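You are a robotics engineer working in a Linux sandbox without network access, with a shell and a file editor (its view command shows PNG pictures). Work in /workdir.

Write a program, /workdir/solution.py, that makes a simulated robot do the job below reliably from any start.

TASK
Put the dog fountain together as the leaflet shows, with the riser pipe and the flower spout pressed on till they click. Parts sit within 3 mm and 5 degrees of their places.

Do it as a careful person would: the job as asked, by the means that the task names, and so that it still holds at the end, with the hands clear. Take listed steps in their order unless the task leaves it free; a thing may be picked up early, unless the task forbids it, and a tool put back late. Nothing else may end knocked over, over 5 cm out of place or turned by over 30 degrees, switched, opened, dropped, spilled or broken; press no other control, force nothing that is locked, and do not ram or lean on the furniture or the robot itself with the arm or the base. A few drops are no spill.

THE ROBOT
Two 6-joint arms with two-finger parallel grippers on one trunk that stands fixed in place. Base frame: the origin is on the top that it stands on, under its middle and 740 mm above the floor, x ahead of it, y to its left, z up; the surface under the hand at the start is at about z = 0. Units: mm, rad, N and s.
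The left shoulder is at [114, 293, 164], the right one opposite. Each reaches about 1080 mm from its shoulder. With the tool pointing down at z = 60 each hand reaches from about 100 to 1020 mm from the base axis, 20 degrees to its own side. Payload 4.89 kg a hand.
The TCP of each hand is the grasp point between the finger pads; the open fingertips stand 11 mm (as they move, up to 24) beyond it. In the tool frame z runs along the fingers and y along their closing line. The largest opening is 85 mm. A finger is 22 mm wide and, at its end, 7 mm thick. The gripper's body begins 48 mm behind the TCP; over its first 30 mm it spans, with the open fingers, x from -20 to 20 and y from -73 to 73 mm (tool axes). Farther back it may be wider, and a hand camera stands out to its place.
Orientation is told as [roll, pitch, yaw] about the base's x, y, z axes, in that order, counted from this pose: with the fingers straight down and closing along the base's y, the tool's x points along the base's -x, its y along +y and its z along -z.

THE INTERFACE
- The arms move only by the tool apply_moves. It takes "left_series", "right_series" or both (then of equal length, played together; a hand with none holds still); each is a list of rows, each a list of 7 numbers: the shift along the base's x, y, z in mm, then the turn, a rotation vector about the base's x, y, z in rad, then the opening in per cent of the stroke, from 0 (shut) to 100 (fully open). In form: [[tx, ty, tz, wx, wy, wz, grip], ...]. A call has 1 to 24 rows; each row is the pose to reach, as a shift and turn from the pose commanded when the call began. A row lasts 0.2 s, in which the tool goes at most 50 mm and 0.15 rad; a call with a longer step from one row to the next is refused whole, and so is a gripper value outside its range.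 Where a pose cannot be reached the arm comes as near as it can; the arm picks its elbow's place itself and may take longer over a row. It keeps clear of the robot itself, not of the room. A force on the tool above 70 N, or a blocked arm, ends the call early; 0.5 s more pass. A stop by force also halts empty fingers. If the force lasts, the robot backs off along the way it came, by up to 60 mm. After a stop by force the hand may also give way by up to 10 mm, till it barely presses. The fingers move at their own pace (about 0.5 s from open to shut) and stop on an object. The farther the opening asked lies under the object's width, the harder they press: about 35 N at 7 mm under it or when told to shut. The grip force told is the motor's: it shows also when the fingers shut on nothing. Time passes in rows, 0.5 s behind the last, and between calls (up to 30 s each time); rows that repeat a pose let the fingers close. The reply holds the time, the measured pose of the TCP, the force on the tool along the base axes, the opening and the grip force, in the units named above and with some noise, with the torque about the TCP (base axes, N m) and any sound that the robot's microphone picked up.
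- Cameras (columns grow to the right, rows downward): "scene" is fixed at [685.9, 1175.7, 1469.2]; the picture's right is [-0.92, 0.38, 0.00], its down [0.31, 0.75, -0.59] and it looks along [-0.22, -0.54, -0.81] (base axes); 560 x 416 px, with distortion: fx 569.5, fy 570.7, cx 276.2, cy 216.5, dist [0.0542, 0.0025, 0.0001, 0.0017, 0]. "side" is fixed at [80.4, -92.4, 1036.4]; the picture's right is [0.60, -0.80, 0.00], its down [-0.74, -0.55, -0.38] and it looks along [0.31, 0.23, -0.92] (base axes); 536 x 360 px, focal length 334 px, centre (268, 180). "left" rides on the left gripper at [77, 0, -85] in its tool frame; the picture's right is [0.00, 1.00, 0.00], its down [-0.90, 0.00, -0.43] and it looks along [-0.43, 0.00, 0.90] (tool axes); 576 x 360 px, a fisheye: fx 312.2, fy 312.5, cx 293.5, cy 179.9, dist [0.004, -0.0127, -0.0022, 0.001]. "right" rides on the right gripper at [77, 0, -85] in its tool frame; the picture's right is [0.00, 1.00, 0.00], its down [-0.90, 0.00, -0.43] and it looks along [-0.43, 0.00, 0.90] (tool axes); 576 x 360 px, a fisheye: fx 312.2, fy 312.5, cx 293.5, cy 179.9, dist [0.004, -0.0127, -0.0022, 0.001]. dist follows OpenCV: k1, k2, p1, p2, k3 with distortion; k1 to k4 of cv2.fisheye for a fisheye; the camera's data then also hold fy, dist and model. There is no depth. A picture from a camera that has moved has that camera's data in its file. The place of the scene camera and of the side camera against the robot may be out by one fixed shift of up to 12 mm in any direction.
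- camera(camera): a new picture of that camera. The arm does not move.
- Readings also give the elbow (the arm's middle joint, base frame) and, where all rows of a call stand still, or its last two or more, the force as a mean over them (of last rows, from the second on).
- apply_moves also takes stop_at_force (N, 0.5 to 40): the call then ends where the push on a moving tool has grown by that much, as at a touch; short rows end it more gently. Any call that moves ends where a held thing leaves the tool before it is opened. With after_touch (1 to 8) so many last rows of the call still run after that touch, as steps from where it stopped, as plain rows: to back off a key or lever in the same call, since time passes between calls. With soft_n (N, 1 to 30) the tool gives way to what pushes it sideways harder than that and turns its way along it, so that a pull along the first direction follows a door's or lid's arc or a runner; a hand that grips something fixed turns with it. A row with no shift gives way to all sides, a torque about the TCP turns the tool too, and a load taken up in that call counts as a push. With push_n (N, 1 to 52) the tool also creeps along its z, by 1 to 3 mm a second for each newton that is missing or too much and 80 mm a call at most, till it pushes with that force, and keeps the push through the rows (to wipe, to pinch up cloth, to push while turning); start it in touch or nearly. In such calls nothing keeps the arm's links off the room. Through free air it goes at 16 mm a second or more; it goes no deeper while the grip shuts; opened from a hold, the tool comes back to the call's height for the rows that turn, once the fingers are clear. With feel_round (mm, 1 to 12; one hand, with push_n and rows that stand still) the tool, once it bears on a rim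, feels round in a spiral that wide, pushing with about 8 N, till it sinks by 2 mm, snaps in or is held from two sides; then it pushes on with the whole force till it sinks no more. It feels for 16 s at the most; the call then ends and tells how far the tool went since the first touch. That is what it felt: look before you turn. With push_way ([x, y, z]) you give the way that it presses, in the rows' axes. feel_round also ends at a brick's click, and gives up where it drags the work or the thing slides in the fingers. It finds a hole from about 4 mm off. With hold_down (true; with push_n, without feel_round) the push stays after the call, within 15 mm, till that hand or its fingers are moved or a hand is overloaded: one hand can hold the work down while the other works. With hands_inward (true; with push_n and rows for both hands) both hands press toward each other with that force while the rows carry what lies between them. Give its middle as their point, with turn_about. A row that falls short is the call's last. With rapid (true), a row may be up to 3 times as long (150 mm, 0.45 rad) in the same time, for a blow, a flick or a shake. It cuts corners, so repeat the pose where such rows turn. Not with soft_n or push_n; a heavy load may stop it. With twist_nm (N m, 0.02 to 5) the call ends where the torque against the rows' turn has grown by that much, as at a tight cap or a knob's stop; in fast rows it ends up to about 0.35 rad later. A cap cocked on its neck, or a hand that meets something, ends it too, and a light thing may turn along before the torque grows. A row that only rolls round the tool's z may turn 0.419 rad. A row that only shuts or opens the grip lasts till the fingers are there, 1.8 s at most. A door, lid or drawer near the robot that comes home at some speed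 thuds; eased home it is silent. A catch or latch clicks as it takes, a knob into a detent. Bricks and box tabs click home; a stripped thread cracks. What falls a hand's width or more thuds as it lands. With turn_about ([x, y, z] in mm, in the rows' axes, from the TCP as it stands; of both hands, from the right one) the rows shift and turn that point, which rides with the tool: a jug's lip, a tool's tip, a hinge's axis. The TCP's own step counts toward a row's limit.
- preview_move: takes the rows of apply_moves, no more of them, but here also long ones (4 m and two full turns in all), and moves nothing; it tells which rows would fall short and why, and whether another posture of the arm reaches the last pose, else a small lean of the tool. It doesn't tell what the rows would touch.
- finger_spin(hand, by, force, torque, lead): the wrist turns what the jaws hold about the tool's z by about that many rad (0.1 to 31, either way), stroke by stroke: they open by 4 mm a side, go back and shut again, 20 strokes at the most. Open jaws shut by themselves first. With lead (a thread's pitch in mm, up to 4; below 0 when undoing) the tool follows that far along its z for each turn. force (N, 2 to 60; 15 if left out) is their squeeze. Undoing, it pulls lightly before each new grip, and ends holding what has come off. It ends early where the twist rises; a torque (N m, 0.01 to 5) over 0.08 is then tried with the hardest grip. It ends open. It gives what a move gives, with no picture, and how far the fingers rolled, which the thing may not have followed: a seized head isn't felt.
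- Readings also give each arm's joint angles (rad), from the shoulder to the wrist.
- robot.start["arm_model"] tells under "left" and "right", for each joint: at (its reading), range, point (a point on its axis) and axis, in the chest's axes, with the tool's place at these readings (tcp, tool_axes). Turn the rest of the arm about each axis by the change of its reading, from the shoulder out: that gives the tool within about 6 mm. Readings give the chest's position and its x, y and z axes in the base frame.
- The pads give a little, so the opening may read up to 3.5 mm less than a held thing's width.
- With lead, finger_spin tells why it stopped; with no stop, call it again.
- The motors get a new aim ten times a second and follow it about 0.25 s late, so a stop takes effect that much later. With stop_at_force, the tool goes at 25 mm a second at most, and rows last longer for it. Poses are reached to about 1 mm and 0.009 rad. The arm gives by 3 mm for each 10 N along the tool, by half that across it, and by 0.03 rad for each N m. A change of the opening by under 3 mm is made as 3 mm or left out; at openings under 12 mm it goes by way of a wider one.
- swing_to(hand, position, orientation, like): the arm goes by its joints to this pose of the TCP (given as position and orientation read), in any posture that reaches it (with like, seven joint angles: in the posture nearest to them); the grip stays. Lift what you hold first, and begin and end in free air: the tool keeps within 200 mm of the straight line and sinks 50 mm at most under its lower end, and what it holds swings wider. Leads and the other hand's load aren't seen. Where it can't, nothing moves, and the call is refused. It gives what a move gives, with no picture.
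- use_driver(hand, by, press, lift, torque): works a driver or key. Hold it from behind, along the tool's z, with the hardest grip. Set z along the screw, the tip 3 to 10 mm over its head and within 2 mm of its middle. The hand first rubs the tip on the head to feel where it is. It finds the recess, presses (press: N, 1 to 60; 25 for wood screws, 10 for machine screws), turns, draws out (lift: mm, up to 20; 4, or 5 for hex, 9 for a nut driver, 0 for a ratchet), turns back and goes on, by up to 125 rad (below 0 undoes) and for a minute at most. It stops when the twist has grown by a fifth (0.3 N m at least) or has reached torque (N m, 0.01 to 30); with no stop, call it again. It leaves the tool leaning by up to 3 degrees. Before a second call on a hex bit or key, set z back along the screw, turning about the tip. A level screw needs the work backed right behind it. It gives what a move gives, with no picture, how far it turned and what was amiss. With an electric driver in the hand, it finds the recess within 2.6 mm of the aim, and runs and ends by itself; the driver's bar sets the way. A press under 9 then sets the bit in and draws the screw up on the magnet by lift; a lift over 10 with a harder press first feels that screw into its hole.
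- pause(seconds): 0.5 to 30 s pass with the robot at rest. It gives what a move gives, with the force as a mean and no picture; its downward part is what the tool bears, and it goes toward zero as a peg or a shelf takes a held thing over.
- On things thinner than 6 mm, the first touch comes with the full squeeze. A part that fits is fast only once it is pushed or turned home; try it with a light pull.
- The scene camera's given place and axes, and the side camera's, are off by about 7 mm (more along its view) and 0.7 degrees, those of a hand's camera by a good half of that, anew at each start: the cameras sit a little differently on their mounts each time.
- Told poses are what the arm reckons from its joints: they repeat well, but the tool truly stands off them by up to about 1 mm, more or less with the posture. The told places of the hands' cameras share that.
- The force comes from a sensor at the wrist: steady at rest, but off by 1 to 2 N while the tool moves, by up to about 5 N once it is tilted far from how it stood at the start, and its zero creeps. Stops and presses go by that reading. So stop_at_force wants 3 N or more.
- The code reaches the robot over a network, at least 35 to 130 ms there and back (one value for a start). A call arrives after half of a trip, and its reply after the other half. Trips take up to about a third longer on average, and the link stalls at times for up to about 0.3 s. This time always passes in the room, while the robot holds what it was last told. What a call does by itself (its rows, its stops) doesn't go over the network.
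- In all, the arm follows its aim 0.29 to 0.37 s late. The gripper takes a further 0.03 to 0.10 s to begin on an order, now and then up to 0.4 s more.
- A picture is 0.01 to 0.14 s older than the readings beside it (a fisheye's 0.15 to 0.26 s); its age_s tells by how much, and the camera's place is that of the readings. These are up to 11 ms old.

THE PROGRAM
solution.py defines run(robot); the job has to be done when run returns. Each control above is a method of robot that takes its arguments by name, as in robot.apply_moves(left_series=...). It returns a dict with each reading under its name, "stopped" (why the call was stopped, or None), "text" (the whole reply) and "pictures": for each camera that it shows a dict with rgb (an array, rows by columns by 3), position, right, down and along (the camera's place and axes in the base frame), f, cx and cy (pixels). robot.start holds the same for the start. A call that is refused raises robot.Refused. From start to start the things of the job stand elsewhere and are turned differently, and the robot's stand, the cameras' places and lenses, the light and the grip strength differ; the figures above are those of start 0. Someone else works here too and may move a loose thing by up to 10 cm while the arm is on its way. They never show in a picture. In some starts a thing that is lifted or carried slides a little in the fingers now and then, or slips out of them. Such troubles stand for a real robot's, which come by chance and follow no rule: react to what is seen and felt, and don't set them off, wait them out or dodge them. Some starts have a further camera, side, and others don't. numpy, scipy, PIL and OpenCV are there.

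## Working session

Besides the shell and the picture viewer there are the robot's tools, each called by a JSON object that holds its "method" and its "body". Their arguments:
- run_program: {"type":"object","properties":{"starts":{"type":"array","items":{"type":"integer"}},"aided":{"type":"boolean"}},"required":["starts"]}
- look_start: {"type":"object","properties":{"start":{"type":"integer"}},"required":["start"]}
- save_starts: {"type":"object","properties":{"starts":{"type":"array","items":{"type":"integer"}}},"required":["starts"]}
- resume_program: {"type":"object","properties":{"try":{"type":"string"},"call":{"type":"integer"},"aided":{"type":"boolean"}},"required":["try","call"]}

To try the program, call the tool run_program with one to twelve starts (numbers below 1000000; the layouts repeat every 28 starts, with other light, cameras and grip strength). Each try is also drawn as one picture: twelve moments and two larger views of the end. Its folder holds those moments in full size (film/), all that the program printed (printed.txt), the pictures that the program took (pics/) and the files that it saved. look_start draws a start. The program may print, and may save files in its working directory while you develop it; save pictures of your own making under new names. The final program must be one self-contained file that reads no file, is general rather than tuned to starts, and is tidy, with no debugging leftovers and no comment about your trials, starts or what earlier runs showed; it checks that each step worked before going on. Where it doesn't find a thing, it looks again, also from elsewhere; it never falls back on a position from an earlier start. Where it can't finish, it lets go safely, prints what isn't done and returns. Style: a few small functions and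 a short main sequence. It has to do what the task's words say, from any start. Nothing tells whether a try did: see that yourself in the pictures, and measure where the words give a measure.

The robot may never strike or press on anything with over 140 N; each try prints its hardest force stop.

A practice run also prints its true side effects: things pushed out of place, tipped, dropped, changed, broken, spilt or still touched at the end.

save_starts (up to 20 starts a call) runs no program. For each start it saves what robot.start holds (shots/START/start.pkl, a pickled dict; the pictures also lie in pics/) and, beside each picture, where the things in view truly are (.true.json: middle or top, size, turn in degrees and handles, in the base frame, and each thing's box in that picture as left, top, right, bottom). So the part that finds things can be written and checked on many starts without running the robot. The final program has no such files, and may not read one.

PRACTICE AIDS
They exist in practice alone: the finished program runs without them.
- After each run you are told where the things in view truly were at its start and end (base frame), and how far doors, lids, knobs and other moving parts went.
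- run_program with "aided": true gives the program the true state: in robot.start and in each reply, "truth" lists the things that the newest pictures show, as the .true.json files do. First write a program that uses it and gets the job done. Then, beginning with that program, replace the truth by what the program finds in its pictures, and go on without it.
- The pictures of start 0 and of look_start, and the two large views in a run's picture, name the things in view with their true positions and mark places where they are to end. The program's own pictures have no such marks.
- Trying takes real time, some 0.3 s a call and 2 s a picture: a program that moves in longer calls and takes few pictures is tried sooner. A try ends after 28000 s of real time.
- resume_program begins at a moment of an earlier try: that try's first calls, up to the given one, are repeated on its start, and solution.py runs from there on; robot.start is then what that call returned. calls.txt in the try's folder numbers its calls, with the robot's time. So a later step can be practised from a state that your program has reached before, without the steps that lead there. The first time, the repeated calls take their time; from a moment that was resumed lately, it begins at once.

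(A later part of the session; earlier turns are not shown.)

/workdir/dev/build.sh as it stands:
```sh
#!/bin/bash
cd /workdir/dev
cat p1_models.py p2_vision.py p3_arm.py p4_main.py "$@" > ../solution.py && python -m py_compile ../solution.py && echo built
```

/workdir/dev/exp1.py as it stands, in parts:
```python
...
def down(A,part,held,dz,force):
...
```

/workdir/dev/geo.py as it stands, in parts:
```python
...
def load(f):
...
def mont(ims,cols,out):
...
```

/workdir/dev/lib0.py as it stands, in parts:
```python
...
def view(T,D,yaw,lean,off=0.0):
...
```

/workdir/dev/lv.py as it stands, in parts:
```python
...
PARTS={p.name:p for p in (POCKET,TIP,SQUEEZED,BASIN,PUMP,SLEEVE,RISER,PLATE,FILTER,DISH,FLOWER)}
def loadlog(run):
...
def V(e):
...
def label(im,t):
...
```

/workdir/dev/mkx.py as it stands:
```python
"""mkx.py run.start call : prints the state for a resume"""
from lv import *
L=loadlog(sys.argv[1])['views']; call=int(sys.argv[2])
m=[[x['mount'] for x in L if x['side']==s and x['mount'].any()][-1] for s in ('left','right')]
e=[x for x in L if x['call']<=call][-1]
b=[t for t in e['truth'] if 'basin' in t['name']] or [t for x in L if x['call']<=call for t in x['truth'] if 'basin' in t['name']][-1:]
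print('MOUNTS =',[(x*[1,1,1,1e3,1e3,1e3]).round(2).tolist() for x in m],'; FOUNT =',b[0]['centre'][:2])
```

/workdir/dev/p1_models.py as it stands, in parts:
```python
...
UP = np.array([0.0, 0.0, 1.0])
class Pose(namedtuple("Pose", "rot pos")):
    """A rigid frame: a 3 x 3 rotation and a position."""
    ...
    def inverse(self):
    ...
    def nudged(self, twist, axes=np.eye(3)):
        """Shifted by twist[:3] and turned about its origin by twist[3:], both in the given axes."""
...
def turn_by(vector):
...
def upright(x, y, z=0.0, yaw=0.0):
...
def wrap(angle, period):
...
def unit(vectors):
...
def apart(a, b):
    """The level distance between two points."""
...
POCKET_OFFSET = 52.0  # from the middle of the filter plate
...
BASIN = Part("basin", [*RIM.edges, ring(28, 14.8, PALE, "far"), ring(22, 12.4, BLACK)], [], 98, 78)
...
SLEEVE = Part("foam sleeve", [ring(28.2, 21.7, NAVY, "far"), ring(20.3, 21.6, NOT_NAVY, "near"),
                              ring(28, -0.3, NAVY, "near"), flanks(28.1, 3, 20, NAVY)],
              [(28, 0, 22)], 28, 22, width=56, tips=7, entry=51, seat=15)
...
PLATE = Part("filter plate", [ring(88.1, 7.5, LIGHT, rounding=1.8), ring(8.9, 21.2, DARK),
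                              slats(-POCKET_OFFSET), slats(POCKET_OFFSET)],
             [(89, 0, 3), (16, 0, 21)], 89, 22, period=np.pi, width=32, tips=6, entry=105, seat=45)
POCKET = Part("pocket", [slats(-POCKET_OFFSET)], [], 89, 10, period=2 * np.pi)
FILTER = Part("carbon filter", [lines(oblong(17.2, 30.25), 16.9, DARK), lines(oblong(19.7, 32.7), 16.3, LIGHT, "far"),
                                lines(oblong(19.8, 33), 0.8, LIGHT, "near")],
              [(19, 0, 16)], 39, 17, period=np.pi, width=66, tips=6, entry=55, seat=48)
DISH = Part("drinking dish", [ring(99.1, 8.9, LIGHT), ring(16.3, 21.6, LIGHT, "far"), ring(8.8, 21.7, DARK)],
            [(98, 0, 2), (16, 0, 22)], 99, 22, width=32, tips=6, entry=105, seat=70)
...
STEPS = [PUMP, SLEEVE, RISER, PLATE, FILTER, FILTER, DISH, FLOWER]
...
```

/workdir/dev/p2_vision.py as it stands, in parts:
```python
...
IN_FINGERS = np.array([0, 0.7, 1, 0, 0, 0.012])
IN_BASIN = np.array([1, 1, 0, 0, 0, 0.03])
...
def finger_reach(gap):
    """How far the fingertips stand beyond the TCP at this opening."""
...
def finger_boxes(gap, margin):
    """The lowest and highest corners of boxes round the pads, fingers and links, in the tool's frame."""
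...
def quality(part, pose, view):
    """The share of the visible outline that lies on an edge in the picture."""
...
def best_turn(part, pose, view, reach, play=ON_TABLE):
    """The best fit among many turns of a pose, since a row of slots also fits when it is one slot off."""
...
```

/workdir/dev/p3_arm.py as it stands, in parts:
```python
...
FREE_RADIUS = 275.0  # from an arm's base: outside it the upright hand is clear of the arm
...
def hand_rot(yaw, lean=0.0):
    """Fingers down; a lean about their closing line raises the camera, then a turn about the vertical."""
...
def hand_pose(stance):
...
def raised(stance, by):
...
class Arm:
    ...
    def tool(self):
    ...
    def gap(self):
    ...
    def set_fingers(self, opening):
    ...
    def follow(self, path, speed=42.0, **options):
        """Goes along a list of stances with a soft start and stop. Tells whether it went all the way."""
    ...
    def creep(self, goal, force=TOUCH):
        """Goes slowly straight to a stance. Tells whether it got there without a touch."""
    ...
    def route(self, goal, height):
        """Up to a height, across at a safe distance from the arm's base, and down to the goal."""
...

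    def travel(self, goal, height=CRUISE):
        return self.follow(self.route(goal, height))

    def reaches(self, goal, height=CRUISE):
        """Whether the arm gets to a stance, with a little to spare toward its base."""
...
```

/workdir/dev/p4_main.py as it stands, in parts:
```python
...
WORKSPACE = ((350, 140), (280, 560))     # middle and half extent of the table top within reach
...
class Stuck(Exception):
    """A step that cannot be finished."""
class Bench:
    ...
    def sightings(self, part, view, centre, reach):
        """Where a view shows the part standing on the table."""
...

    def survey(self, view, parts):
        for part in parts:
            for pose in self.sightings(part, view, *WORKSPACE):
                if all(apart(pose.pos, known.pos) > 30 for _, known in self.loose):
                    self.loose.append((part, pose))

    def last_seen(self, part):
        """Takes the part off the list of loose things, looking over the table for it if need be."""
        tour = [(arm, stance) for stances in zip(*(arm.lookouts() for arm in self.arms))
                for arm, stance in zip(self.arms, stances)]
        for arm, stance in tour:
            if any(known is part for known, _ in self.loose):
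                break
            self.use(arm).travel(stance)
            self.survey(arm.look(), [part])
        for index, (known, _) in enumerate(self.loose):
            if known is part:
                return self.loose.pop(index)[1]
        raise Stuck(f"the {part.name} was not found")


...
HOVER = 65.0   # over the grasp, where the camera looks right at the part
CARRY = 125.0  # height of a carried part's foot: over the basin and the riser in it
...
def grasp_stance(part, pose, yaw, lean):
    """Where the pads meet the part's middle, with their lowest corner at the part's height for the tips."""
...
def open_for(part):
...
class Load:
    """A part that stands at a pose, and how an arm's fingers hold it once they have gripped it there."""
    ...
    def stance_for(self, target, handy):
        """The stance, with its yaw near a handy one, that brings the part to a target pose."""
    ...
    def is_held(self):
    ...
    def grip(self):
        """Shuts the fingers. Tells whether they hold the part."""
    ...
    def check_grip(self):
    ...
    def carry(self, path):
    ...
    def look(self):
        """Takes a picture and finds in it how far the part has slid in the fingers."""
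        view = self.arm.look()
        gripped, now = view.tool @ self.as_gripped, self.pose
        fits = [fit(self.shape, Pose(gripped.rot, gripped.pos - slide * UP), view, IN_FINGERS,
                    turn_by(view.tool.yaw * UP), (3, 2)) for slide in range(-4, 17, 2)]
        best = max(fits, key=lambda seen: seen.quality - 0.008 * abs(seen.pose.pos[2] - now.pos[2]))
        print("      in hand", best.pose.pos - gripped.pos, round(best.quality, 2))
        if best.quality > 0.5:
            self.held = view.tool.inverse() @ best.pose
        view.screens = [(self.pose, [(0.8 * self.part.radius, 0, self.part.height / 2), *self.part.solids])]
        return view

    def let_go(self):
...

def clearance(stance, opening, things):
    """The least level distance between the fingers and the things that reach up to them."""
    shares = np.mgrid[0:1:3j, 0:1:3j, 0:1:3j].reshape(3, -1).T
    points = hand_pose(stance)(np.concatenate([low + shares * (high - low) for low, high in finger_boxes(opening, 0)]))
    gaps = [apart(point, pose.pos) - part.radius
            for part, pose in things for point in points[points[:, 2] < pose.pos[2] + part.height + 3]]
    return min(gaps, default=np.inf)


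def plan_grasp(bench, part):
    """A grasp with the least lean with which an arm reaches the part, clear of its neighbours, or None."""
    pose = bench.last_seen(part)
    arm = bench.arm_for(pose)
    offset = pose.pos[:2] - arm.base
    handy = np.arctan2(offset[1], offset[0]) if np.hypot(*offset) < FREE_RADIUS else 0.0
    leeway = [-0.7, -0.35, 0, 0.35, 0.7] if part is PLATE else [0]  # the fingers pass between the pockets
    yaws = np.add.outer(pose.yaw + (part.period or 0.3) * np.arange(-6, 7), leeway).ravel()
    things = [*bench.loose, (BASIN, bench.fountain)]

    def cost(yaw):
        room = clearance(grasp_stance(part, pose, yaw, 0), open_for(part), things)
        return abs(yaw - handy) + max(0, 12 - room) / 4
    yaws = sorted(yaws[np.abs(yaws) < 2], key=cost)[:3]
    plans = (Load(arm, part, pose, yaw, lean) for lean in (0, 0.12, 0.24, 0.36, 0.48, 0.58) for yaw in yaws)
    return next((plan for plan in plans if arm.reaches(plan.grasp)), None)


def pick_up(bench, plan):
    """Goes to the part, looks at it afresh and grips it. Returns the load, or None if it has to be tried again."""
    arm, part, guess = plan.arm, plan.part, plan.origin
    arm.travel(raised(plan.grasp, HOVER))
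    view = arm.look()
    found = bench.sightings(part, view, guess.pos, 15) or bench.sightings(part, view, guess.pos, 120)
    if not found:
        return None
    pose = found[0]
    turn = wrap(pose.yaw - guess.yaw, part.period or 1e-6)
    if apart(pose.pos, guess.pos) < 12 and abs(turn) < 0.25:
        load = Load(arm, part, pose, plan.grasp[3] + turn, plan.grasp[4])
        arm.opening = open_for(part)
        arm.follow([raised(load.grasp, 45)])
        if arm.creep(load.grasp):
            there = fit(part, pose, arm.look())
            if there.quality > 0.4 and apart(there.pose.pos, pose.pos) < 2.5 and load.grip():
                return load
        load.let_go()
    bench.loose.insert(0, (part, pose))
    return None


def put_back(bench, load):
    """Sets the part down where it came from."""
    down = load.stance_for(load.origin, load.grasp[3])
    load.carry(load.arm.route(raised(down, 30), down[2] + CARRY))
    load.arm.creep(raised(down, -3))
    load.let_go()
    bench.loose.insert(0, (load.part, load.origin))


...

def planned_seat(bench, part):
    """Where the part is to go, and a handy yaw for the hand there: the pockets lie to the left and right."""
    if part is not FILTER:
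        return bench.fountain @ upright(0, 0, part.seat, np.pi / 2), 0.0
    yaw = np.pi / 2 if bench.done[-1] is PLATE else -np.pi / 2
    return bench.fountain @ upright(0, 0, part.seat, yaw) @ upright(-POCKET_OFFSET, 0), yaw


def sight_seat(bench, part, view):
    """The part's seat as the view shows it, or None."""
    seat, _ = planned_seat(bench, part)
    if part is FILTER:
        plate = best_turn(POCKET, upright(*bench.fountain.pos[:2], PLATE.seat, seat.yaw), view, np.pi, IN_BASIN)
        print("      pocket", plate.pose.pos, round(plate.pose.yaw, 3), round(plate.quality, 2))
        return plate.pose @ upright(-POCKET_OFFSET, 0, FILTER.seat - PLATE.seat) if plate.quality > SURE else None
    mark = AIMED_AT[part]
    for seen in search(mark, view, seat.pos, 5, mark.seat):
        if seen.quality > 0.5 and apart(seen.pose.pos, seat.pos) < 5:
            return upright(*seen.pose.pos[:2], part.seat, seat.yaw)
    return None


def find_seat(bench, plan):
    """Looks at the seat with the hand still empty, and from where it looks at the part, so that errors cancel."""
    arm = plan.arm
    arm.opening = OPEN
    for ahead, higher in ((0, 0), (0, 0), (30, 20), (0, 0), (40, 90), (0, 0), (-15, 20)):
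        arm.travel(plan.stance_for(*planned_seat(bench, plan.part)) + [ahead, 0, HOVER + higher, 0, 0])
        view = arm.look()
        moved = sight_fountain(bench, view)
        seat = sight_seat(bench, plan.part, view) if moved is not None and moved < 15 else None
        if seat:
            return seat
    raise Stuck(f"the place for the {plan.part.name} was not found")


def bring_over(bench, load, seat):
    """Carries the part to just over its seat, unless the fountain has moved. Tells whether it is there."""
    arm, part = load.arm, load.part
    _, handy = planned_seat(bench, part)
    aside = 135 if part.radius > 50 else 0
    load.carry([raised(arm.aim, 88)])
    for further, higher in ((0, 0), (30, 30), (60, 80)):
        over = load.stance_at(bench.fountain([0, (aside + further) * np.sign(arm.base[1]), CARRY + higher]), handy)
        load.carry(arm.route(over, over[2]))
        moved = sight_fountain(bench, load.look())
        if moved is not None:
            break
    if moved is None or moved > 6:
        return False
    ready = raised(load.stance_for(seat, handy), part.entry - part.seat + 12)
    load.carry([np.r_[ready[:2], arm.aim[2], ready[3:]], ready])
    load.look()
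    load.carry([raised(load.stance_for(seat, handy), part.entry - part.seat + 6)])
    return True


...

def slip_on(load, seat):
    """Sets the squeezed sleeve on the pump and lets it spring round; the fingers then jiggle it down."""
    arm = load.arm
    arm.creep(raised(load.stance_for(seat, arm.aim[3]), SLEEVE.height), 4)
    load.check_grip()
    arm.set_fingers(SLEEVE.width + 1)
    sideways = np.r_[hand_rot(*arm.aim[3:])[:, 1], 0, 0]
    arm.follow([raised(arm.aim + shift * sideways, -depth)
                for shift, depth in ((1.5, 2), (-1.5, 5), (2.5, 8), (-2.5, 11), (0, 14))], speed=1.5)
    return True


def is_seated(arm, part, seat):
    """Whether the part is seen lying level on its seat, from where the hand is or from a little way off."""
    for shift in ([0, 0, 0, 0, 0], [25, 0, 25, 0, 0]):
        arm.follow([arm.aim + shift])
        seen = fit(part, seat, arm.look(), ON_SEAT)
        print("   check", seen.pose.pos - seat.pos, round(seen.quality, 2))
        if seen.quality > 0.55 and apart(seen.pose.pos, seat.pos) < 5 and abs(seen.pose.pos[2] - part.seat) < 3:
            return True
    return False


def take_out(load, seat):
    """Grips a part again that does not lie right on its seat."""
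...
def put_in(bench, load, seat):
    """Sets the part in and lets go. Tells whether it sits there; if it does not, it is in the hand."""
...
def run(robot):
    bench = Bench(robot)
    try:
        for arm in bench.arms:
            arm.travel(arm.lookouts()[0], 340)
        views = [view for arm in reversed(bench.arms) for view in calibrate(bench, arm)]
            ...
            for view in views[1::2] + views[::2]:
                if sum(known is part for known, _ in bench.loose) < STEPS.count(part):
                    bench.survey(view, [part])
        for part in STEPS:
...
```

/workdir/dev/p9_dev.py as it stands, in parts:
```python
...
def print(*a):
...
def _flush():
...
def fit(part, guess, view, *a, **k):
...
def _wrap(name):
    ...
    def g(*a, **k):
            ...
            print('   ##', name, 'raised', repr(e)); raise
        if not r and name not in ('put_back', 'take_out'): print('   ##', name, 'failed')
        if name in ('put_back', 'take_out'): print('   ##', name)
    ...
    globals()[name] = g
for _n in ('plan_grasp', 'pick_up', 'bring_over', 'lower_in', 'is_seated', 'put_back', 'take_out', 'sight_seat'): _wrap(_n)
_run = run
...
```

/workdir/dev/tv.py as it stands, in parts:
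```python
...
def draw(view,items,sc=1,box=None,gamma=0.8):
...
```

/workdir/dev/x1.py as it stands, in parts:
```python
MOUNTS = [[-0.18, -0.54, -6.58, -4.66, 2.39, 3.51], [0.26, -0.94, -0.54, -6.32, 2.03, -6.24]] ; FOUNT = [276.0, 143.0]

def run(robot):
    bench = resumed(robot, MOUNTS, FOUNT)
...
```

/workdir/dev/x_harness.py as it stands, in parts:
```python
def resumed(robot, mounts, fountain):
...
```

```bash
cd /workdir/dev && python - <<'E'
s=open('p4_main.py').read()
def rep(a,b):
    global s
    assert s.count(a)==1,(s.count(a),a)
    s=s.replace(a,b)
rep('for slide in range(-4, 17, 2)]','for slide in range(-12, 17, 2)]')
rep(s[s.index('def clearance('):s.index('def plan_grasp')],'''def clearance(bench, part, grasp):
    """The least level distance between the open fingers and a thing that reaches up to them, and its place."""
    shares = np.mgrid[0:1:3j, 0:1:3j, 0:1:3j].reshape(3, -1).T
    points = hand_pose(grasp)(np.concatenate([low + shares * (high - low) for low, high in finger_boxes(open_for(part), 0)]))
    gaps = [(apart(point, pose.pos) - thing.radius, pose) for thing, pose in [*bench.loose, (BASIN, bench.fountain)]
            for point in points[points[:, 2] < thing.height + 3]]
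    return min(gaps, key=lambda gap: gap[0], default=(np.inf, None))


''')
rep('''    things = [*bench.loose, (BASIN, bench.fountain)]

    def cost(yaw):
        room = clearance(grasp_stance(part, pose, yaw, 0), open_for(part), things)
''','''
    def cost(yaw):
        room, _ = clearance(bench, part, grasp_stance(part, pose, yaw, 0))
''')
rep('''def pick_up(bench, plan):''','''def drag(load, way):
    """Slides a flat part over the table with the fingertips on its top. Returns its new pose."""
    arm, yaw = load.arm, wrap(np.arctan2(way[1], way[0]), np.pi)
    top = np.r_[load.origin([0, 0, load.part.height + finger_reach(14)]), yaw, 0]
    arm.opening = 14
    arm.follow([raised(top, HOVER), raised(top, 12)])
    arm.creep(raised(top, -3), 4)
    arm.follow([arm.aim + np.r_[way, 0, 0]], speed=5, push_n=6)
    arm.follow([raised(arm.aim, HOVER)])
    return Pose(load.origin.rot, load.origin.pos + way)


def pick_up(bench, plan):''')
rep(s[s.index('        load = Load(arm, part, pose, plan.grasp[3] + turn'):s.index('def put_back')],'''        load = Load(arm, part, pose, plan.grasp[3] + turn, plan.grasp[4])
        room, neighbour = clearance(bench, part, load.grasp)
        if part is FILTER and room < 0:
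            pose = drag(load, (10 - room) * unit(pose.pos - neighbour.pos))
        elif close_in(load):
            return load
    bench.loose.insert(0, (part, pose))
    return None


''')
rep('''def pick_up(bench, plan):''','''def close_in(load):
    """Goes down round the part, makes sure that it is still there and grips it. Tells whether it is held."""
    arm = load.arm
    arm.opening = open_for(load.part)
    arm.follow([raised(load.grasp, 45)])
    if arm.creep(load.grasp):
        there = fit(load.part, load.origin, arm.look())
        if there.quality > 0.4 and apart(there.pose.pos, load.origin.pos) < 2.5 and load.grip():
            return True
    load.let_go()
    return False


def pick_up(bench, plan):''')
rep('''bench.fountain([0, (aside + further) * np.sign(arm.base[1]), CARRY + higher])''','''bench.fountain([0, inward * (aside + further), CARRY + higher])''')
rep('''    aside = 135 if part.radius > 50 else 0
''','''    aside, inward = 135 if part.radius > 50 else 0, -np.copysign(1, bench.fountain.pos[1])
''')
rep(s[s.index('def slip_on('):s.index('def is_seated')],'''def jiggle(arm, depth):
    """Shakes the sleeve between loose fingers while they sink, so that it slips down over the pump."""
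    arm.set_fingers(SLEEVE.width + 1)
    sideways = np.r_[hand_rot(*arm.aim[3:])[:, 1], 0, 0]
    arm.follow([raised(arm.aim + shift * sideways, -depth * count / 5)
                for count, shift in enumerate((1.5, -1.5, 2.5, -2.5, 0), 1)], speed=1.5)


def slip_on(load, seat):
    """Sets the squeezed sleeve on the pump and lets it spring round; nudges it if it cocks. Tells whether it is on."""
    arm = load.arm
    arm.creep(raised(load.stance_for(seat, arm.aim[3]), SLEEVE.height), 4)
    load.check_grip()
    jiggle(arm, 14)
    for yaw in (np.pi / 2, 0, np.pi / 4, -np.pi / 4):
        load.let_go()
        if is_seated(arm, SLEEVE, seat):
            return True
        beside = np.r_[seat([0, 0, 35]), yaw, 0]
        arm.opening = SLEEVE.width + 22
        arm.follow([raised(beside, 55), raised(beside, 35)])
        arm.creep(beside)
        jiggle(arm, 5)
    return True


''')
open('p4_main.py','w').write(s)
E
grep -n "def put_in" -A16 p4_main.py
```

```text
396:def put_in(bench, load, seat):
397-    """Sets the part in and lets go. Tells whether it sits there; if it does not, it is in the hand."""
398-    if not (bring_over(bench, load, seat) and (slip_on if load.part is SLEEVE else lower_in)(load, seat)):
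399-        return False
400-    load.let_go()
401-    if is_seated(load.arm, load.part, seat):
402-        return True
403-    if load.part.snaps:
404-        raise Stuck(f"the {load.part.name} has clicked but is not seen in its place")
405-    take_out(load, seat)
406-    return False
407-
408-
409-def install(bench, part):
410-    for _ in range(8):
411-        plan = plan_grasp(bench, part)
412-        seat = plan and find_seat(bench, plan)
```

```bash
cd /workdir/dev && python - <<'E'
s=open('p4_main.py').read()
def rep(a,b):
    global s
    assert s.count(a)==1,(s.count(a),a)
    s=s.replace(a,b)
rep(s[s.index('def slip_on('):s.index('def is_seated')],'''def slip_on(load, seat):
    """Sets the squeezed sleeve on top of the pump, where it may spring round."""
    load.arm.creep(raised(load.stance_for(seat, load.arm.aim[3]), SLEEVE.height), 4)
    load.check_grip()
    jiggle(load.arm, 14)
    return True


def nudge(load, seat, yaw):
    """Rights a sleeve that hangs cocked on the pump."""
    beside = np.r_[seat([0, 0, 35]), yaw, 0]
    load.arm.opening = SLEEVE.width + 22
    load.arm.follow([raised(beside, 55), raised(beside, 35)])
    load.arm.creep(beside)
    jiggle(load.arm, 5)
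    load.let_go()


''')
rep(s[s.index('''    load.let_go()
    if is_seated(load.arm'''):s.index('def run(robot)')],'''    load.let_go()
    nudges = [np.pi / 2, 0, np.pi / 4, -np.pi / 4] if load.part is SLEEVE else []
    while not is_seated(load.arm, load.part, seat):
        if load.part.snaps:
            raise Stuck(f"the {load.part.name} has clicked but is not seen in its place")
        if not nudges:
            take_out(load, seat)
            return False
        nudge(load, seat, nudges.pop(0))
    return True


def install(bench, part):
    for _ in range(10):
        plan = plan_grasp(bench, part)
        seat = plan and find_seat(bench, plan)
        load = plan and pick_up(bench, plan)
        if not load:
            continue
        try:
            if put_in(bench, load, seat):
                bench.done.append(part)
                return
        except Dropped:
            bench.loose.insert(0, (part, upright(*load.pose.pos[:2], 0, load.pose.yaw)))
            load.let_go()
            load.arm.look()
        finally:
            if load.is_held():
                put_back(bench, load)
    raise Stuck(f"the {part.name} could not be put in")


''')
rep('''    load.carry(load.arm.route(raised(down, 30), down[2] + CARRY))
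''','''    load.arm.travel(raised(down, 30), down[2] + CARRY)
''')
rep('''    offset = pose.pos[:2] - arm.base
    handy = np.arctan2(offset[1], offset[0]) if np.hypot(*offset) < FREE_RADIUS else 0.0
''','')
rep("return abs(yaw - handy) + max(0, 12 - room) / 4","return abs(yaw - arm.handy_yaw(pose.pos)) + max(0, 12 - room) / 4")
rep('''    return next((plan for plan in plans if arm.reaches(plan.grasp)), None)''',
'''    return next((plan for plan in plans
                 if arm.reaches(plan.grasp) and arm.reaches(plan.stance_for(*planned_seat(bench, plan)))), None)''')
rep(s[s.index('def planned_seat'):s.index('def sight_seat')],'''def planned_seat(bench, load):
    """Where the part is to go, and a handy yaw for the hand there: the pockets lie to the left and right."""
    if load.part is not FILTER:
        return bench.fountain @ upright(0, 0, load.part.seat, np.pi / 2), load.arm.handy_yaw(bench.fountain.pos)
    yaw = np.pi / 2 if bench.done[-1] is PLATE else -np.pi / 2
    return bench.fountain @ upright(0, 0, FILTER.seat, yaw) @ upright(-POCKET_OFFSET, 0), yaw


''')
rep('''def sight_seat(bench, part, view):
    """The part's seat as the view shows it, or None."""
    seat, _ = planned_seat(bench, part)
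''','''def sight_seat(bench, plan, view):
    """The part's seat as the view shows it, or None."""
    part, (seat, _) = plan.part, planned_seat(bench, plan)
''')
rep("planned_seat(bench, plan.part)","planned_seat(bench, plan)")
rep("sight_seat(bench, plan.part, view)","sight_seat(bench, plan, view)")
rep("_, handy = planned_seat(bench, part)","_, handy = planned_seat(bench, load)")
open('p4_main.py','w').write(s)
s=open('p3_arm.py').read()
rep('''    def travel(self''','''    def handy_yaw(self, place):
        """Straight ahead; near the arm's base, away from that, so that a lean gives the wrist room."""
        offset = place[:2] - self.base
        return np.arctan2(offset[1], offset[0]) if np.hypot(*offset) < FREE_RADIUS else 0.0

    def travel(self''')
open('p3_arm.py','w').write(s)
s=open('p9_dev.py').read()
s=s.replace("('put_back', 'take_out')","('put_back', 'take_out', 'nudge', 'drag')").replace("'take_out', 'sight_seat')","'take_out', 'sight_seat', 'nudge', 'drag')")
open('p9_dev.py','w').write(s)
E
cat > xb.txt <<'E'

def run(robot):
    bench = resumed(robot, MOUNTS, FOUNT)
    bench.done = STEPS[:4]
    bench.loose = [(FILTER, upright(382, 236, 0, 3.0)), (FILTER, upright(491, 148, 0, 0.03)), (DISH, upright(259, -87))]
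    try:
        install(bench, FILTER)
    finally:
        _flush()
E
(python mkx.py 19.2 184; cat xb.txt) > x1.py; ./build.sh p9_dev.py x_harness.py x1.py
```

```text
built
```

{"method": "resume_program", "body": {"try": "019_start2", "call": 184, "aided": true}}

```text
start 2: the program ran to its end; ended at 345 s after 30 calls; force stops 0; side effects: none; picture: runs/021_start2/film.png
truly, at the start (base frame, mm): fountain basin middle [276.0, 143.0, 39.0], turned -84.0 degrees; cordless pump middle [195.0, 557.0, 21.0], turned -75.0 degrees; foam sleeve middle [442.0, 517.0, 11.0], turned -78.0 degrees; filter plate middle [273.0, 382.0, 11.0], turned -94.0 degrees; carbon filter middle [449.0, 258.0, 9.0], turned -7.0 degrees; carbon filter middle [491.0, 148.0, 9.0], turned 2.0 degrees; drinking dish middle [259.0, -87.0, 11.0], turned -86.0 degrees; riser pipe middle [236.0, -270.0, 33.0], turned -147.0 degrees; flower spout middle [443.0, -220.0, 17.0], turned 161.0 degrees; leaflet middle [639.0, 145.0, 133.0], turned -89.0 degrees
truly, at the end (base frame, mm): fountain basin middle [276.0, 143.0, 39.0], turned -84.0 degrees; cordless pump middle [276.0, 142.0, 30.0], turned -134.0 degrees; foam sleeve middle [276.0, 143.0, 26.0], turned -74.0 degrees; filter plate middle [275.0, 141.0, 56.0], turned -92.0 degrees; carbon filter middle [274.0, 89.0, 57.0], turned 88.0 degrees; carbon filter middle [491.0, 148.0, 9.0], turned 2.0 degrees; drinking dish middle [259.0, -87.0, 11.0], turned -86.0 degrees; riser pipe middle [276.0, 142.0, 72.0], turned 179.0 degrees; flower spout middle [443.0, -220.0, 17.0], turned 161.0 degrees; leaflet middle [639.0, 145.0, 133.0], turned -89.0 degrees; clay flowerpot middle [675.0, -410.0, 44.0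], turned 180.0 degrees
```

```bash
cd /workdir/dev && cut -c1-250 ../runs/021_start2/log.txt
```

```text
===== carbon filter
 [5] look 0 find_seat left t=300.1 at [276.    91.1  136.1    1.57  -0.  ] gap 85.3 [([449.0, 258.0, 9.0], -7.0, 0, [0.0, 17.0]), ([491.0, 148.0, 9.0], 2.0, 0, [0.0, 17.0])]
      search 0 basin [([276.2, 143.0], -0.0, 0.78), ([276.2, 143.0], -0.0, 0.74)] 0.0s
      pocket [275.8  141.42  45.  ] 1.528 0.77
 [7] look 1 pick_up left t=305.0 at [382.4  236.    87.7   -0.14   0.  ] gap 85.3 [([449.0, 258.0, 9.0], -7.0, 0, [0.0, 17.0]), ([491.0, 148.0, 9.0], 2.0, 0, [0.0, 17.0])]
      search 1 carbon filter [([402.9, 214.5], 1.376, 0.22)] 0.2s
      search 1 carbon filter [([450.4, 257.5], 3.019, 1.0), ([492.9, 146.1], 0.03, 0.97), ([453.1, 279.1], 3.018, 0.76)] 4.5s
   ## pick_up failed
 [11] look 2 find_seat left t=314.1 at [276.3   91.3  136.1    1.57   0.  ] gap 85.3 [([449.0, 258.0, 9.0], -7.0, 0, [0.0, 17.0]), ([491.0, 148.0, 9.0], 2.0, 0, [0.0, 17.0])]
      search 2 basin [([276.0, 142.9], -0.0, 0.87), ([276.0, 142.9], -0.0, 0.86)] 0.0s
      pocket [275.56 141.63  45.  ] 1.529 0.75
 [13] look 3 pick_up left t=319.0 at [450.8  257.3   87.8   -0.12  -0.01] gap 85.3 [([449.0, 258.0, 9.0], -7.0, 0, [0.0, 17.0]), ([491.0, 148.0, 9.0], 2.0, 0, [0.0, 17.0])]
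      search 3 carbon filter [([450.1, 257.7], 3.02, 1.0), ([448.6, 245.9], 3.021, 0.71), ([451.3, 267.9], 3.019, 0.64)] 0.6s
 [16] look 4 close_in left t=324.3 at [449.8  257.5   23.7   -0.12  -0.01] gap 80.3 [([449.0, 258.0, 9.0], -7.0, 0, [0.0, 17.0]), ([491.0, 148.0, 9.0], 2.0, 0, [0.0, 17.0])]
      fit carbon filter [450.16 257.51   0.  ] yaw 3.022 tilt 0.000 q 1.00 in hand [-0.24  0.1  23.7 ] -0.005
 [20] look 5 bring_over left t=331.3 at [276.2  142.9  148.9    1.57  -0.01] gap 65.9 [([276.0, 143.0, 134.0], 90.0, 0, [125.0, 142.0]), ([491.0, 148.0, 9.0], 2.0, 0, [0.0, 17.0])]
      in hand [1.22 0.   0.23] 0.77
      search 5 basin [([276.3, 141.9], -0.0, 0.96), ([276.3, 141.9], -0.0, 0.96), ([275.3, 142.4], -0.0, 0.55)] 0.0s
 [22] look 6 bring_over left t=333.1 at [272.6   88.9   90.5    1.53  -0.01] gap 65.9 [([272.0, 89.0, 75.0], 88.0, 0, [67.0, 84.0]), ([491.0, 148.0, 9.0], 2.0, 0, [0.0, 17.0])]
      in hand [ 0.99 -0.04  0.82] 0.78
 [24] move t=335.9 {'stop_at_force': 6.0} at [272.8   90.3   78.9    1.53  -0.01] gap 65.9 F [0.  0.4 1.8] ['stopped in row 4 (left hand): touch']
   stopped over the seat by 7.72 [273.71  90.41  55.72]
 [25] look 7 is_down left t=335.9 at [272.8   90.3   78.9    1.53  -0.01] gap 65.9 [([273.0, 91.0, 63.0], 88.0, 0, [55.0, 72.0]), ([491.0, 148.0, 9.0], 2.0, 0, [0.0, 17.0])]
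      in hand [ 1.18 -0.04  0.25] 0.87
 [26] move t=340.7 {'push_n': 9, 'feel_round': 3, 'push_way': [0, 0, -1]} at [274.4   88.3   73.4    1.53  -0.01] gap 65.9 F [-0.3  0.3  1.3] ['the left tool went since the first touch: [1.5, -1.8, -5.3]', 'stopped in row 2 (left hand): it sank and b
   stopped over the seat by 1.64 [275.41  88.41  49.64]
 [30] look 8 is_seated left t=345.1 at [274.1   88.7  138.5    1.53  -0.01] gap 85.0 [([274.0, 89.0, 57.0], 88.0, 0, [48.0, 65.0]), ([491.0, 148.0, 9.0], 2.0, 0, [0.0, 17.0])]
      fit carbon filter [275.28  88.51  47.7 ] yaw 1.529 tilt 0.000 q 0.77 in hand [ 0.6  -1.19 90.8 ] -0.005
   check [ 1.91 -1.17 -0.3 ] 0.77
```

```bash
cd /workdir/dev && cat > t10.py <<'E'
from lv import *
ims=[]
for a in sys.argv[1:]:
    r,i=a.split(':'); e=loadlog(r)['views'][int(i)]; v=V(e); n,p,q=e['items'][0]; p=Pose(*p)
    s=best_turn(POCKET,upright(*p.pos[:2],45,v.tool.yaw),v,np.pi,IN_BASIN); print(a,q,p.pos,s.pose.pos,s.pose.yaw,s.quality)
    s2=fit(POCKET,s.pose,v,np.array([3,3,0,0,0,0.05])); print('   free',s2.pose.pos,s2.pose.yaw,s2.quality)
    ims.append(label(draw(v,[(POCKET,s.pose)],3.5,(s.pose([-52,0,3]),100),0.9),f'{a} {s.quality:.2f}'))
geo.mont(ims,2,'/tmp/a.png')
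E
python t10.py 21.2:0 19.2:47
cat > xb.txt <<'E'

_clear = clearance; FIRST = [2]
def clearance(bench, part, grasp):
    if sys._getframe(1).f_code.co_name == 'pick_up' and FIRST[0]:
        FIRST[0] -= 1
        return -22, bench.fountain if FIRST[0] else upright(700, 400)
    return _clear(bench, part, grasp)
def run(robot):
    bench = resumed(robot, MOUNTS, FOUNT)
    bench.done = STEPS[:4]
    bench.loose = [(FILTER, upright(449, 258, 0, 3.0)), (FILTER, upright(491, 148, 0, 0.03)), (DISH, upright(259, -87))]
    try:
        install(bench, FILTER)
    finally:
        _flush()
E
(python mkx.py 19.2 184; cat xb.txt) > x1.py; ./build.sh p9_dev.py x_harness.py x1.py
```

```text
21.2:0 0.7763157894736842 [276.167 142.971   0.   ] [276.057 141.131  45.   ] 1.5222092222328616 0.8333333333333334
   free [277.445 140.51   45.   ] 1.4946215904051259 0.9791666666666666
19.2:47 0.8552631578947368 [276.156 142.698   0.   ] [276.841 141.347  45.   ] 1.569140909541787 0.9791666666666666
   free [277.061 141.318  45.   ] 1.5659442166619773 0.9583333333333334
built
```

View /tmp/a.png

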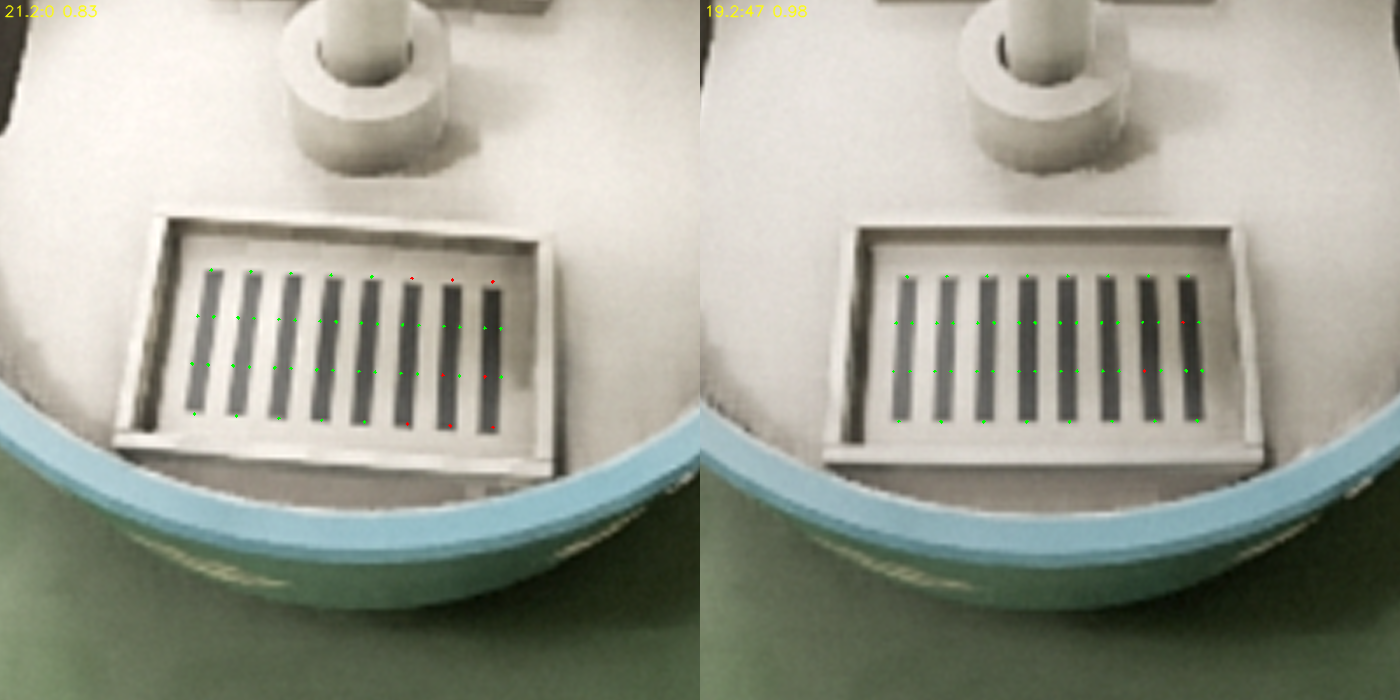

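{"method": "resume_program", "body": {"try": "019_start2", "call": 184, "aided": true}}

```text
start 2: the program ran to its end; ended at 412 s after 69 calls; force stops 0; side effects: none; picture: runs/022_start2/film.png
truly, at the start (base frame, mm): fountain basin middle [276.0, 143.0, 39.0], turned -84.0 degrees; cordless pump middle [195.0, 557.0, 21.0], turned -75.0 degrees; foam sleeve middle [442.0, 517.0, 11.0], turned -78.0 degrees; filter plate middle [273.0, 382.0, 11.0], turned -94.0 degrees; carbon filter middle [449.0, 258.0, 9.0], turned -7.0 degrees; carbon filter middle [491.0, 148.0, 9.0], turned 2.0 degrees; drinking dish middle [259.0, -87.0, 11.0], turned -86.0 degrees; riser pipe middle [236.0, -270.0, 33.0], turned -147.0 degrees; flower spout middle [443.0, -220.0, 17.0], turned 161.0 degrees; leaflet middle [639.0, 145.0, 133.0], turned -89.0 degrees
truly, at the end (base frame, mm): fountain basin middle [276.0, 143.0, 39.0], turned -85.0 degrees; filter plate middle [276.0, 144.0, 56.0], turned -95.0 degrees; carbon filter middle [382.0, 236.0, 9.0], turned -8.0 degrees; carbon filter middle [271.0, 93.0, 57.0], turned 85.0 degrees; drinking dish middle [259.0, -87.0, 11.0], turned -86.0 degrees; riser pipe middle [276.0, 143.0, 72.0], turned 177.0 degrees; flower spout middle [443.0, -220.0, 17.0], turned 161.0 degrees; leaflet middle [639.0, 145.0, 133.0], turned -89.0 degrees; clay flowerpot middle [675.0, -410.0, 44.0], turned 180.0 degrees
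```

```bash
cd /workdir/dev && cut -c1-250 ../runs/022_start2/log.txt | grep -v -E "basin|find_seat"
```

```text
===== carbon filter
      pocket [276.39 140.96  45.  ] 1.513 0.85
 [6] look 1 pick_up left t=303.8 at [449.2  257.7   87.9   -0.14   0.  ] gap 85.3 [([449.0, 258.0, 9.0], -7.0, 0, [0.0, 17.0]), ([491.0, 148.0, 9.0], 2.0, 0, [0.0, 17.0])]
      search 1 carbon filter [([450.2, 257.7], 3.019, 1.0), ([448.8, 246.3], 3.021, 0.72), ([435.8, 246.3], 1.446, 0.47)] 0.4s
   ## drag
   ## pick_up failed
      pocket [275.86 141.41  45.  ] 1.527 0.77
 [16] look 3 pick_up left t=320.5 at [477.1  275.4   86.7   -0.13  -0.  ] gap 85.3 [([382.0, 236.0, 9.0], -8.0, 0, [0.0, 17.0]), ([491.0, 148.0, 9.0], 2.0, 0, [0.0, 17.0])]
      search 3 carbon filter [([493.7, 250.3], 1.595, 0.14)] 0.2s
      search 3 carbon filter [([492.0, 146.6], 0.032, 1.0), ([382.8, 235.6], 2.997, 1.0), ([371.8, 250.4], 1.43, 0.86)] 4.5s
   ## pick_up failed
      pocket [275.65 141.46  45.  ] 1.529 0.73
 [22] look 5 pick_up left t=334.0 at [492.3  146.8   87.6    0.03   0.  ] gap 85.3 [([382.0, 236.0, 9.0], -8.0, 0, [0.0, 17.0]), ([491.0, 148.0, 9.0], 2.0, 0, [0.0, 17.0])]
      search 5 carbon filter [([492.5, 146.8], 0.035, 1.0), ([492.2, 155.4], 0.034, 0.68), ([492.9, 134.4], 0.034, 0.66)] 0.5s
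 [24] move t=339.0 {'stop_at_force': 4} at [492.9  146.7   42.1    0.88  -0.  ] gap 14.0 F [0.6 0.4 0.7] ['stopped in row 5 (left hand): touch']
   ## drag
   ## pick_up failed
      pocket [276.   141.01  45.  ] 1.521 0.85
 [32] look 7 pick_up left t=350.0 at [472.1  122.    87.2    0.04  -0.  ] gap 85.3 [([382.0, 236.0, 9.0], -8.0, 0, [0.0, 17.0]), ([471.0, 123.0, 9.0], 2.0, 0, [0.0, 17.0])]
      search 7 carbon filter [([471.6, 122.5], 0.034, 1.0), ([472.0, 111.0], 0.035, 0.71), ([485.2, 109.9], 1.613, 0.46)] 0.4s
 [34] move t=354.9 {'stop_at_force': 4} at [471.   122.9   42.     0.92   0.  ] gap 14.0 F [ 1.  -0.2  1.2] ['stopped in row 5 (left hand): touch']
   ## drag
   ## pick_up failed
      pocket [276.12 141.02  45.  ] 1.518 0.88
 [42] look 9 pick_up left t=365.8 at [453.    97.6   87.2    0.04   0.  ] gap 85.3 [([382.0, 236.0, 9.0], -8.0, 0, [0.0, 17.0]), ([452.0, 98.0, 9.0], 2.0, 0, [0.0, 17.0])]
      search 9 carbon filter [([453.5, 97.2], 0.032, 1.0), ([453.8, 85.6], 0.034, 0.71), ([466.0, 110.7], 1.597, 0.49)] 0.4s
 [44] move t=370.6 {'stop_at_force': 4} at [453.3   97.    42.     0.94   0.  ] gap 14.4 F [-0.3  0.8  0.9] ['stopped in row 5 (left hand): touch']
   ## drag
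   ## pick_up failed
      pocket [276.71 141.07  45.  ] 1.507 1.0
 [52] look 11 pick_up left t=381.1 at [440.9   80.3   87.3    0.03   0.  ] gap 85.3 [([382.0, 236.0, 9.0], -8.0, 0, [0.0, 17.0]), ([440.0, 82.0, 9.0], 2.0, 0, [0.0, 17.0])]
      search 11 carbon filter [([441.4, 81.1], 0.029, 1.0), ([441.7, 69.4], 0.031, 0.69), ([428.9, 67.5], 1.6, 0.52)] 0.4s
 [55] look 12 close_in left t=386.3 at [441.    80.4   22.4    0.03  -0.  ] gap 80.3 [([382.0, 236.0, 9.0], -8.0, 0, [0.0, 17.0]), ([440.0, 82.0, 9.0], 2.0, 0, [0.0, 17.0])]
      fit carbon filter [441.38  81.17   0.  ] yaw 0.030 tilt 0.000 q 1.00 in hand [-0.36  0.72 22.4 ] -0.002
 [59] look 13 bring_over left t=393.1 at [276.5  142.7  146.7    1.57  -0.01] gap 65.9 [([382.0, 236.0, 9.0], -8.0, 0, [0.0, 17.0]), ([276.0, 143.0, 133.0], 90.0, 1, [124.0, 141.0])]
      in hand [ 1.15 -0.   -0.25] 0.68
 [61] look 14 bring_over left t=394.9 at [273.   89.   89.8   1.5   0. ] gap 65.9 [([382.0, 236.0, 9.0], -8.0, 0, [0.0, 17.0]), ([273.0, 89.0, 76.0], 86.0, 0, [67.0, 84.0])]
      in hand [-0.19  0.01 -0.01] 0.54
 [63] move t=397.7 {'stop_at_force': 6.0} at [274.5   88.6   77.6    1.51   0.  ] gap 65.9 F [0.3 0.1 0.7] ['stopped in row 4 (left hand): touch']
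   stopped over the seat by 6.88 [273.78  88.98  54.88]
 [64] look 15 is_down left t=397.7 at [274.5   88.6   77.6    1.51   0.  ] gap 65.9 [([382.0, 236.0, 9.0], -8.0, 0, [0.0, 17.0]), ([274.0, 89.0, 64.0], 87.0, 0, [55.0, 72.0])]
      in hand [ 1.34 -0.08  0.2 ] 0.84
 [65] move t=407.4 {'push_n': 9, 'feel_round': 3, 'push_way': [0, 0, -1]} at [271.2   92.5   73.2    1.49   0.  ] gap 65.9 F [-0.6  1.3  0.8] ['the left tool went since the first touch: [-3.5, 4.0, -4.0]', 'stopped in row 2 (left hand): it sank and b
   stopped over the seat by 2.7 [272.11  92.71  50.7 ]
 [69] look 16 is_seated left t=411.8 at [271.3   92.6  138.4    1.49   0.  ] gap 85.0 [([382.0, 236.0, 9.0], -8.0, 0, [0.0, 17.0]), ([271.0, 93.0, 57.0], 85.0, 0, [48.0, 65.0])]
   !! MOVED filter plate [276.0, 141.0, 56.0] [276.0, 144.0, 56.0] 0
      fit carbon filter [272.45  91.76  48.49] yaw 1.485 tilt 0.000 q 0.76 in hand [ 0.56 -1.04 89.91] 0.002
   check [-0.92  2.59  0.49] 0.76
```

```bash
cd /workdir/dev && cat > t11.py <<'E'
from lv import *
ims=[]
for a in sys.argv[1:]:
    r,i=a.split(':'); e=loadlog(r)['views'][int(i)]; v=V(e); n,p,q=[x for x in e['items'] if x[2]==1.0][0]; p=Pose(*p); P=PARTS[n]
    s2=fit(P,p,v,np.array([3,3,3,0,0,0.05]),windows=(3,2,2)); print(a,quality(P,p,v),'free',(v.tool.inverse()@s2.pose).pos-(v.tool.inverse()@p).pos,s2.pose.yaw-p.yaw,s2.quality)
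    ims.append(label(draw(v,[(P,p)],3,(p([0,0,10]),130),0.9),f'{a}'))
geo.mont(ims,2,'/tmp/a.png')
E
python t11.py 22.2:13 22.2:14
```

```text
22.2:13 0.6847826086956522 free [ 0.79  -0.448 -0.869] 0.0007179986772172242 0.8152173913043478
22.2:14 0.5434782608695652 free [ 0.877  0.238 -1.086] 0.003336871681611786 0.532608695652174
```

View /tmp/a.png

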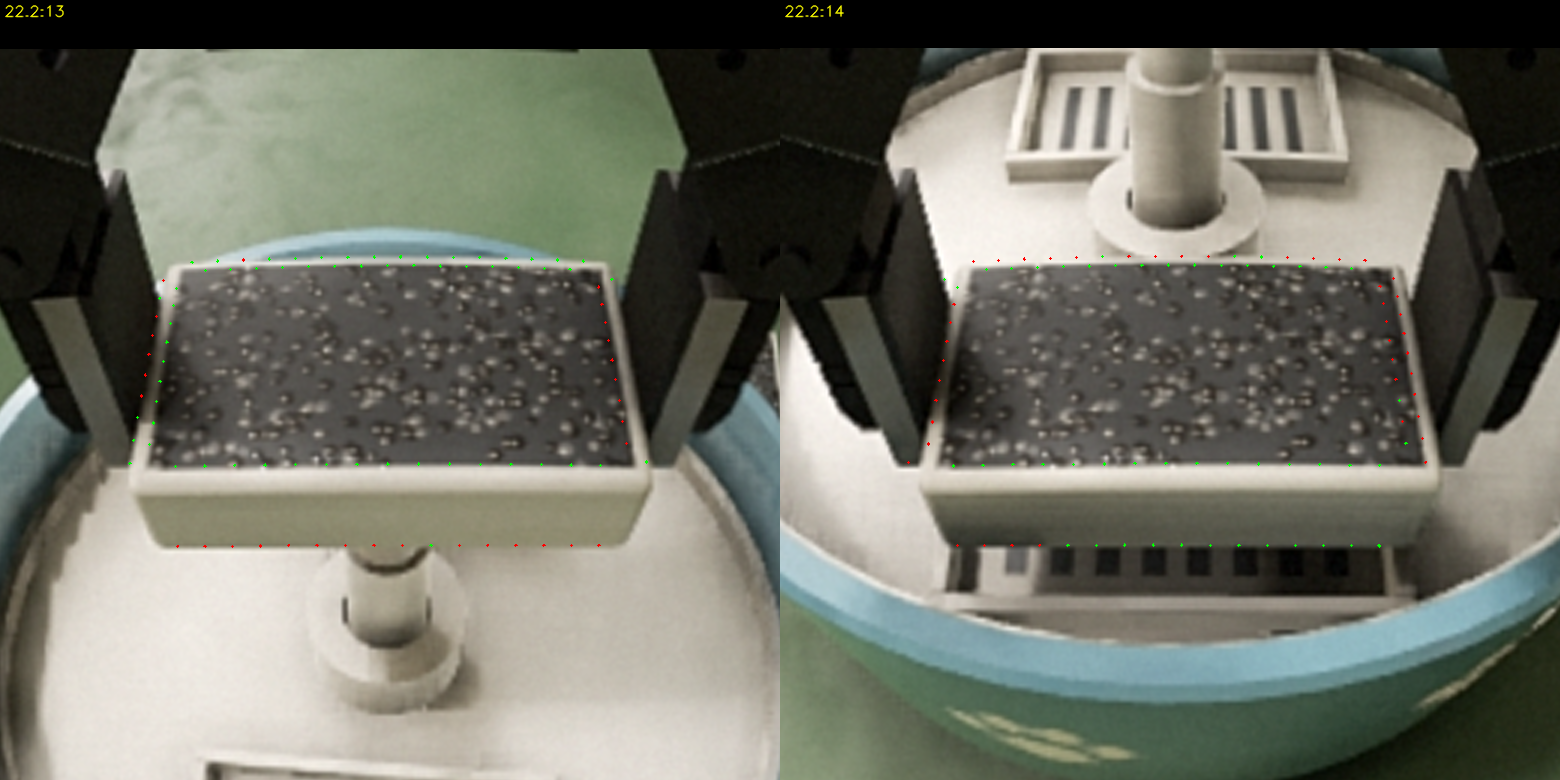

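```bash
cd /workdir/dev && python - <<'E'
s=open('p4_main.py').read()
def rep(a,b,n=1):
    global s
    assert s.count(a)==n,(s.count(a),a)
    s=s.replace(a,b)
rep('''        gripped, now = view.tool @ self.as_gripped, self.pose
        fits = [fit(self.shape, Pose(gripped.rot, gripped.pos - slide * UP), view, IN_FINGERS,
                    turn_by(view.tool.yaw * UP), (3, 2)) for slide in range(-12, 17, 2)]
''','''        gripped, now, axes = view.tool @ self.as_gripped, self.pose, turn_by(view.tool.yaw * UP)
        fits = [fit(self.shape, gripped.nudged([0, aside, slide, 0, 0, 0], axes), view, IN_FINGERS, axes, (3, 2))
                for aside in (0, -1.3, 1.3) for slide in range(-16, 13, 2)]
''')
rep('''        plate = best_turn(POCKET, upright(*bench.fountain.pos[:2], PLATE.seat, seat.yaw), view, np.pi, IN_BASIN)
''','''        plate = best_turn(POCKET, upright(*bench.fountain.pos[:2], PLATE.seat, seat.yaw), view, np.pi, IN_BASIN)
        plate = fit(POCKET, plate.pose, view, windows=(2.5, 2, 2))
''')
rep('''    def survey(self, view, parts):
        for part in parts:
            for pose in self.sightings(part, view, *WORKSPACE):
                if all(apart(pose.pos, known.pos) > 30 for _, known in self.loose):
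                    self.loose.append((part, pose))
''','''    def survey(self, view, part):
        for pose in self.sightings(part, view, *WORKSPACE):
            if all(apart(pose.pos, known.pos) > 30 for _, known in self.loose):
                self.loose.append((part, pose))

    def strike(self, pose):
        """Takes what was noted at this place off the list of loose things."""
        self.loose = [(part, known) for part, known in self.loose if apart(known.pos, pose.pos) > 30]

    def note(self, part, pose):
        self.strike(pose)
        self.loose.insert(0, (part, pose))
''')
rep("self.survey(arm.look(), [part])","self.survey(arm.look(), part)")
rep("bench.survey(view, [part])","bench.survey(view, part)")
rep("    bench.loose.insert(0, (part, pose))\n","    bench.note(part, pose)\n")
rep("bench.loose.insert(0, (load.part, load.origin))","bench.note(load.part, load.origin)")
rep("bench.loose.insert(0, (part, upright(*load.pose.pos[:2], 0, load.pose.yaw)))","bench.note(part, upright(*load.pose.pos[:2], 0, load.pose.yaw))")
open('p4_main.py','w').write(s)
E
grep -n "def pick_up" -A22 p4_main.py
```

```text
225:def pick_up(bench, plan):
226-    """Goes to the part, looks at it afresh and grips it. Returns the load, or None if it has to be tried again."""
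227-    arm, part, guess = plan.arm, plan.part, plan.origin
228-    arm.travel(raised(plan.grasp, HOVER))
229-    view = arm.look()
230-    found = bench.sightings(part, view, guess.pos, 15) or bench.sightings(part, view, guess.pos, 120)
231-    if not found:
232-        return None
233-    pose = found[0]
234-    turn = wrap(pose.yaw - guess.yaw, part.period or 1e-6)
235-    if apart(pose.pos, guess.pos) < 12 and abs(turn) < 0.25:
236-        load = Load(arm, part, pose, plan.grasp[3] + turn, plan.grasp[4])
237-        room, neighbour = clearance(bench, part, load.grasp)
238-        if part is FILTER and room < 0:
239-            pose = drag(load, (10 - room) * unit(pose.pos - neighbour.pos))
240-        elif close_in(load):
241-            return load
242-    bench.note(part, pose)
243-    return None
244-
245-
246-def put_back(bench, load):
247-    """Sets the part down where it came from."""
```

```bash
cd /workdir/dev && python - <<'E'
s=open('p4_main.py').read()
a=s[s.index('    def strike('):s.index('    def last_seen')]
s=s.replace(a,'''    def note(self, part, pose):
        """Puts the part first on the list of loose things, instead of whatever was noted at its place."""
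        self.loose = [(part, pose), *(entry for entry in self.loose if apart(entry[1].pos, pose.pos) > 30)]

''')
open('p4_main.py','w').write(s)
E
./build.sh p9_dev.py
```

```text
built
```

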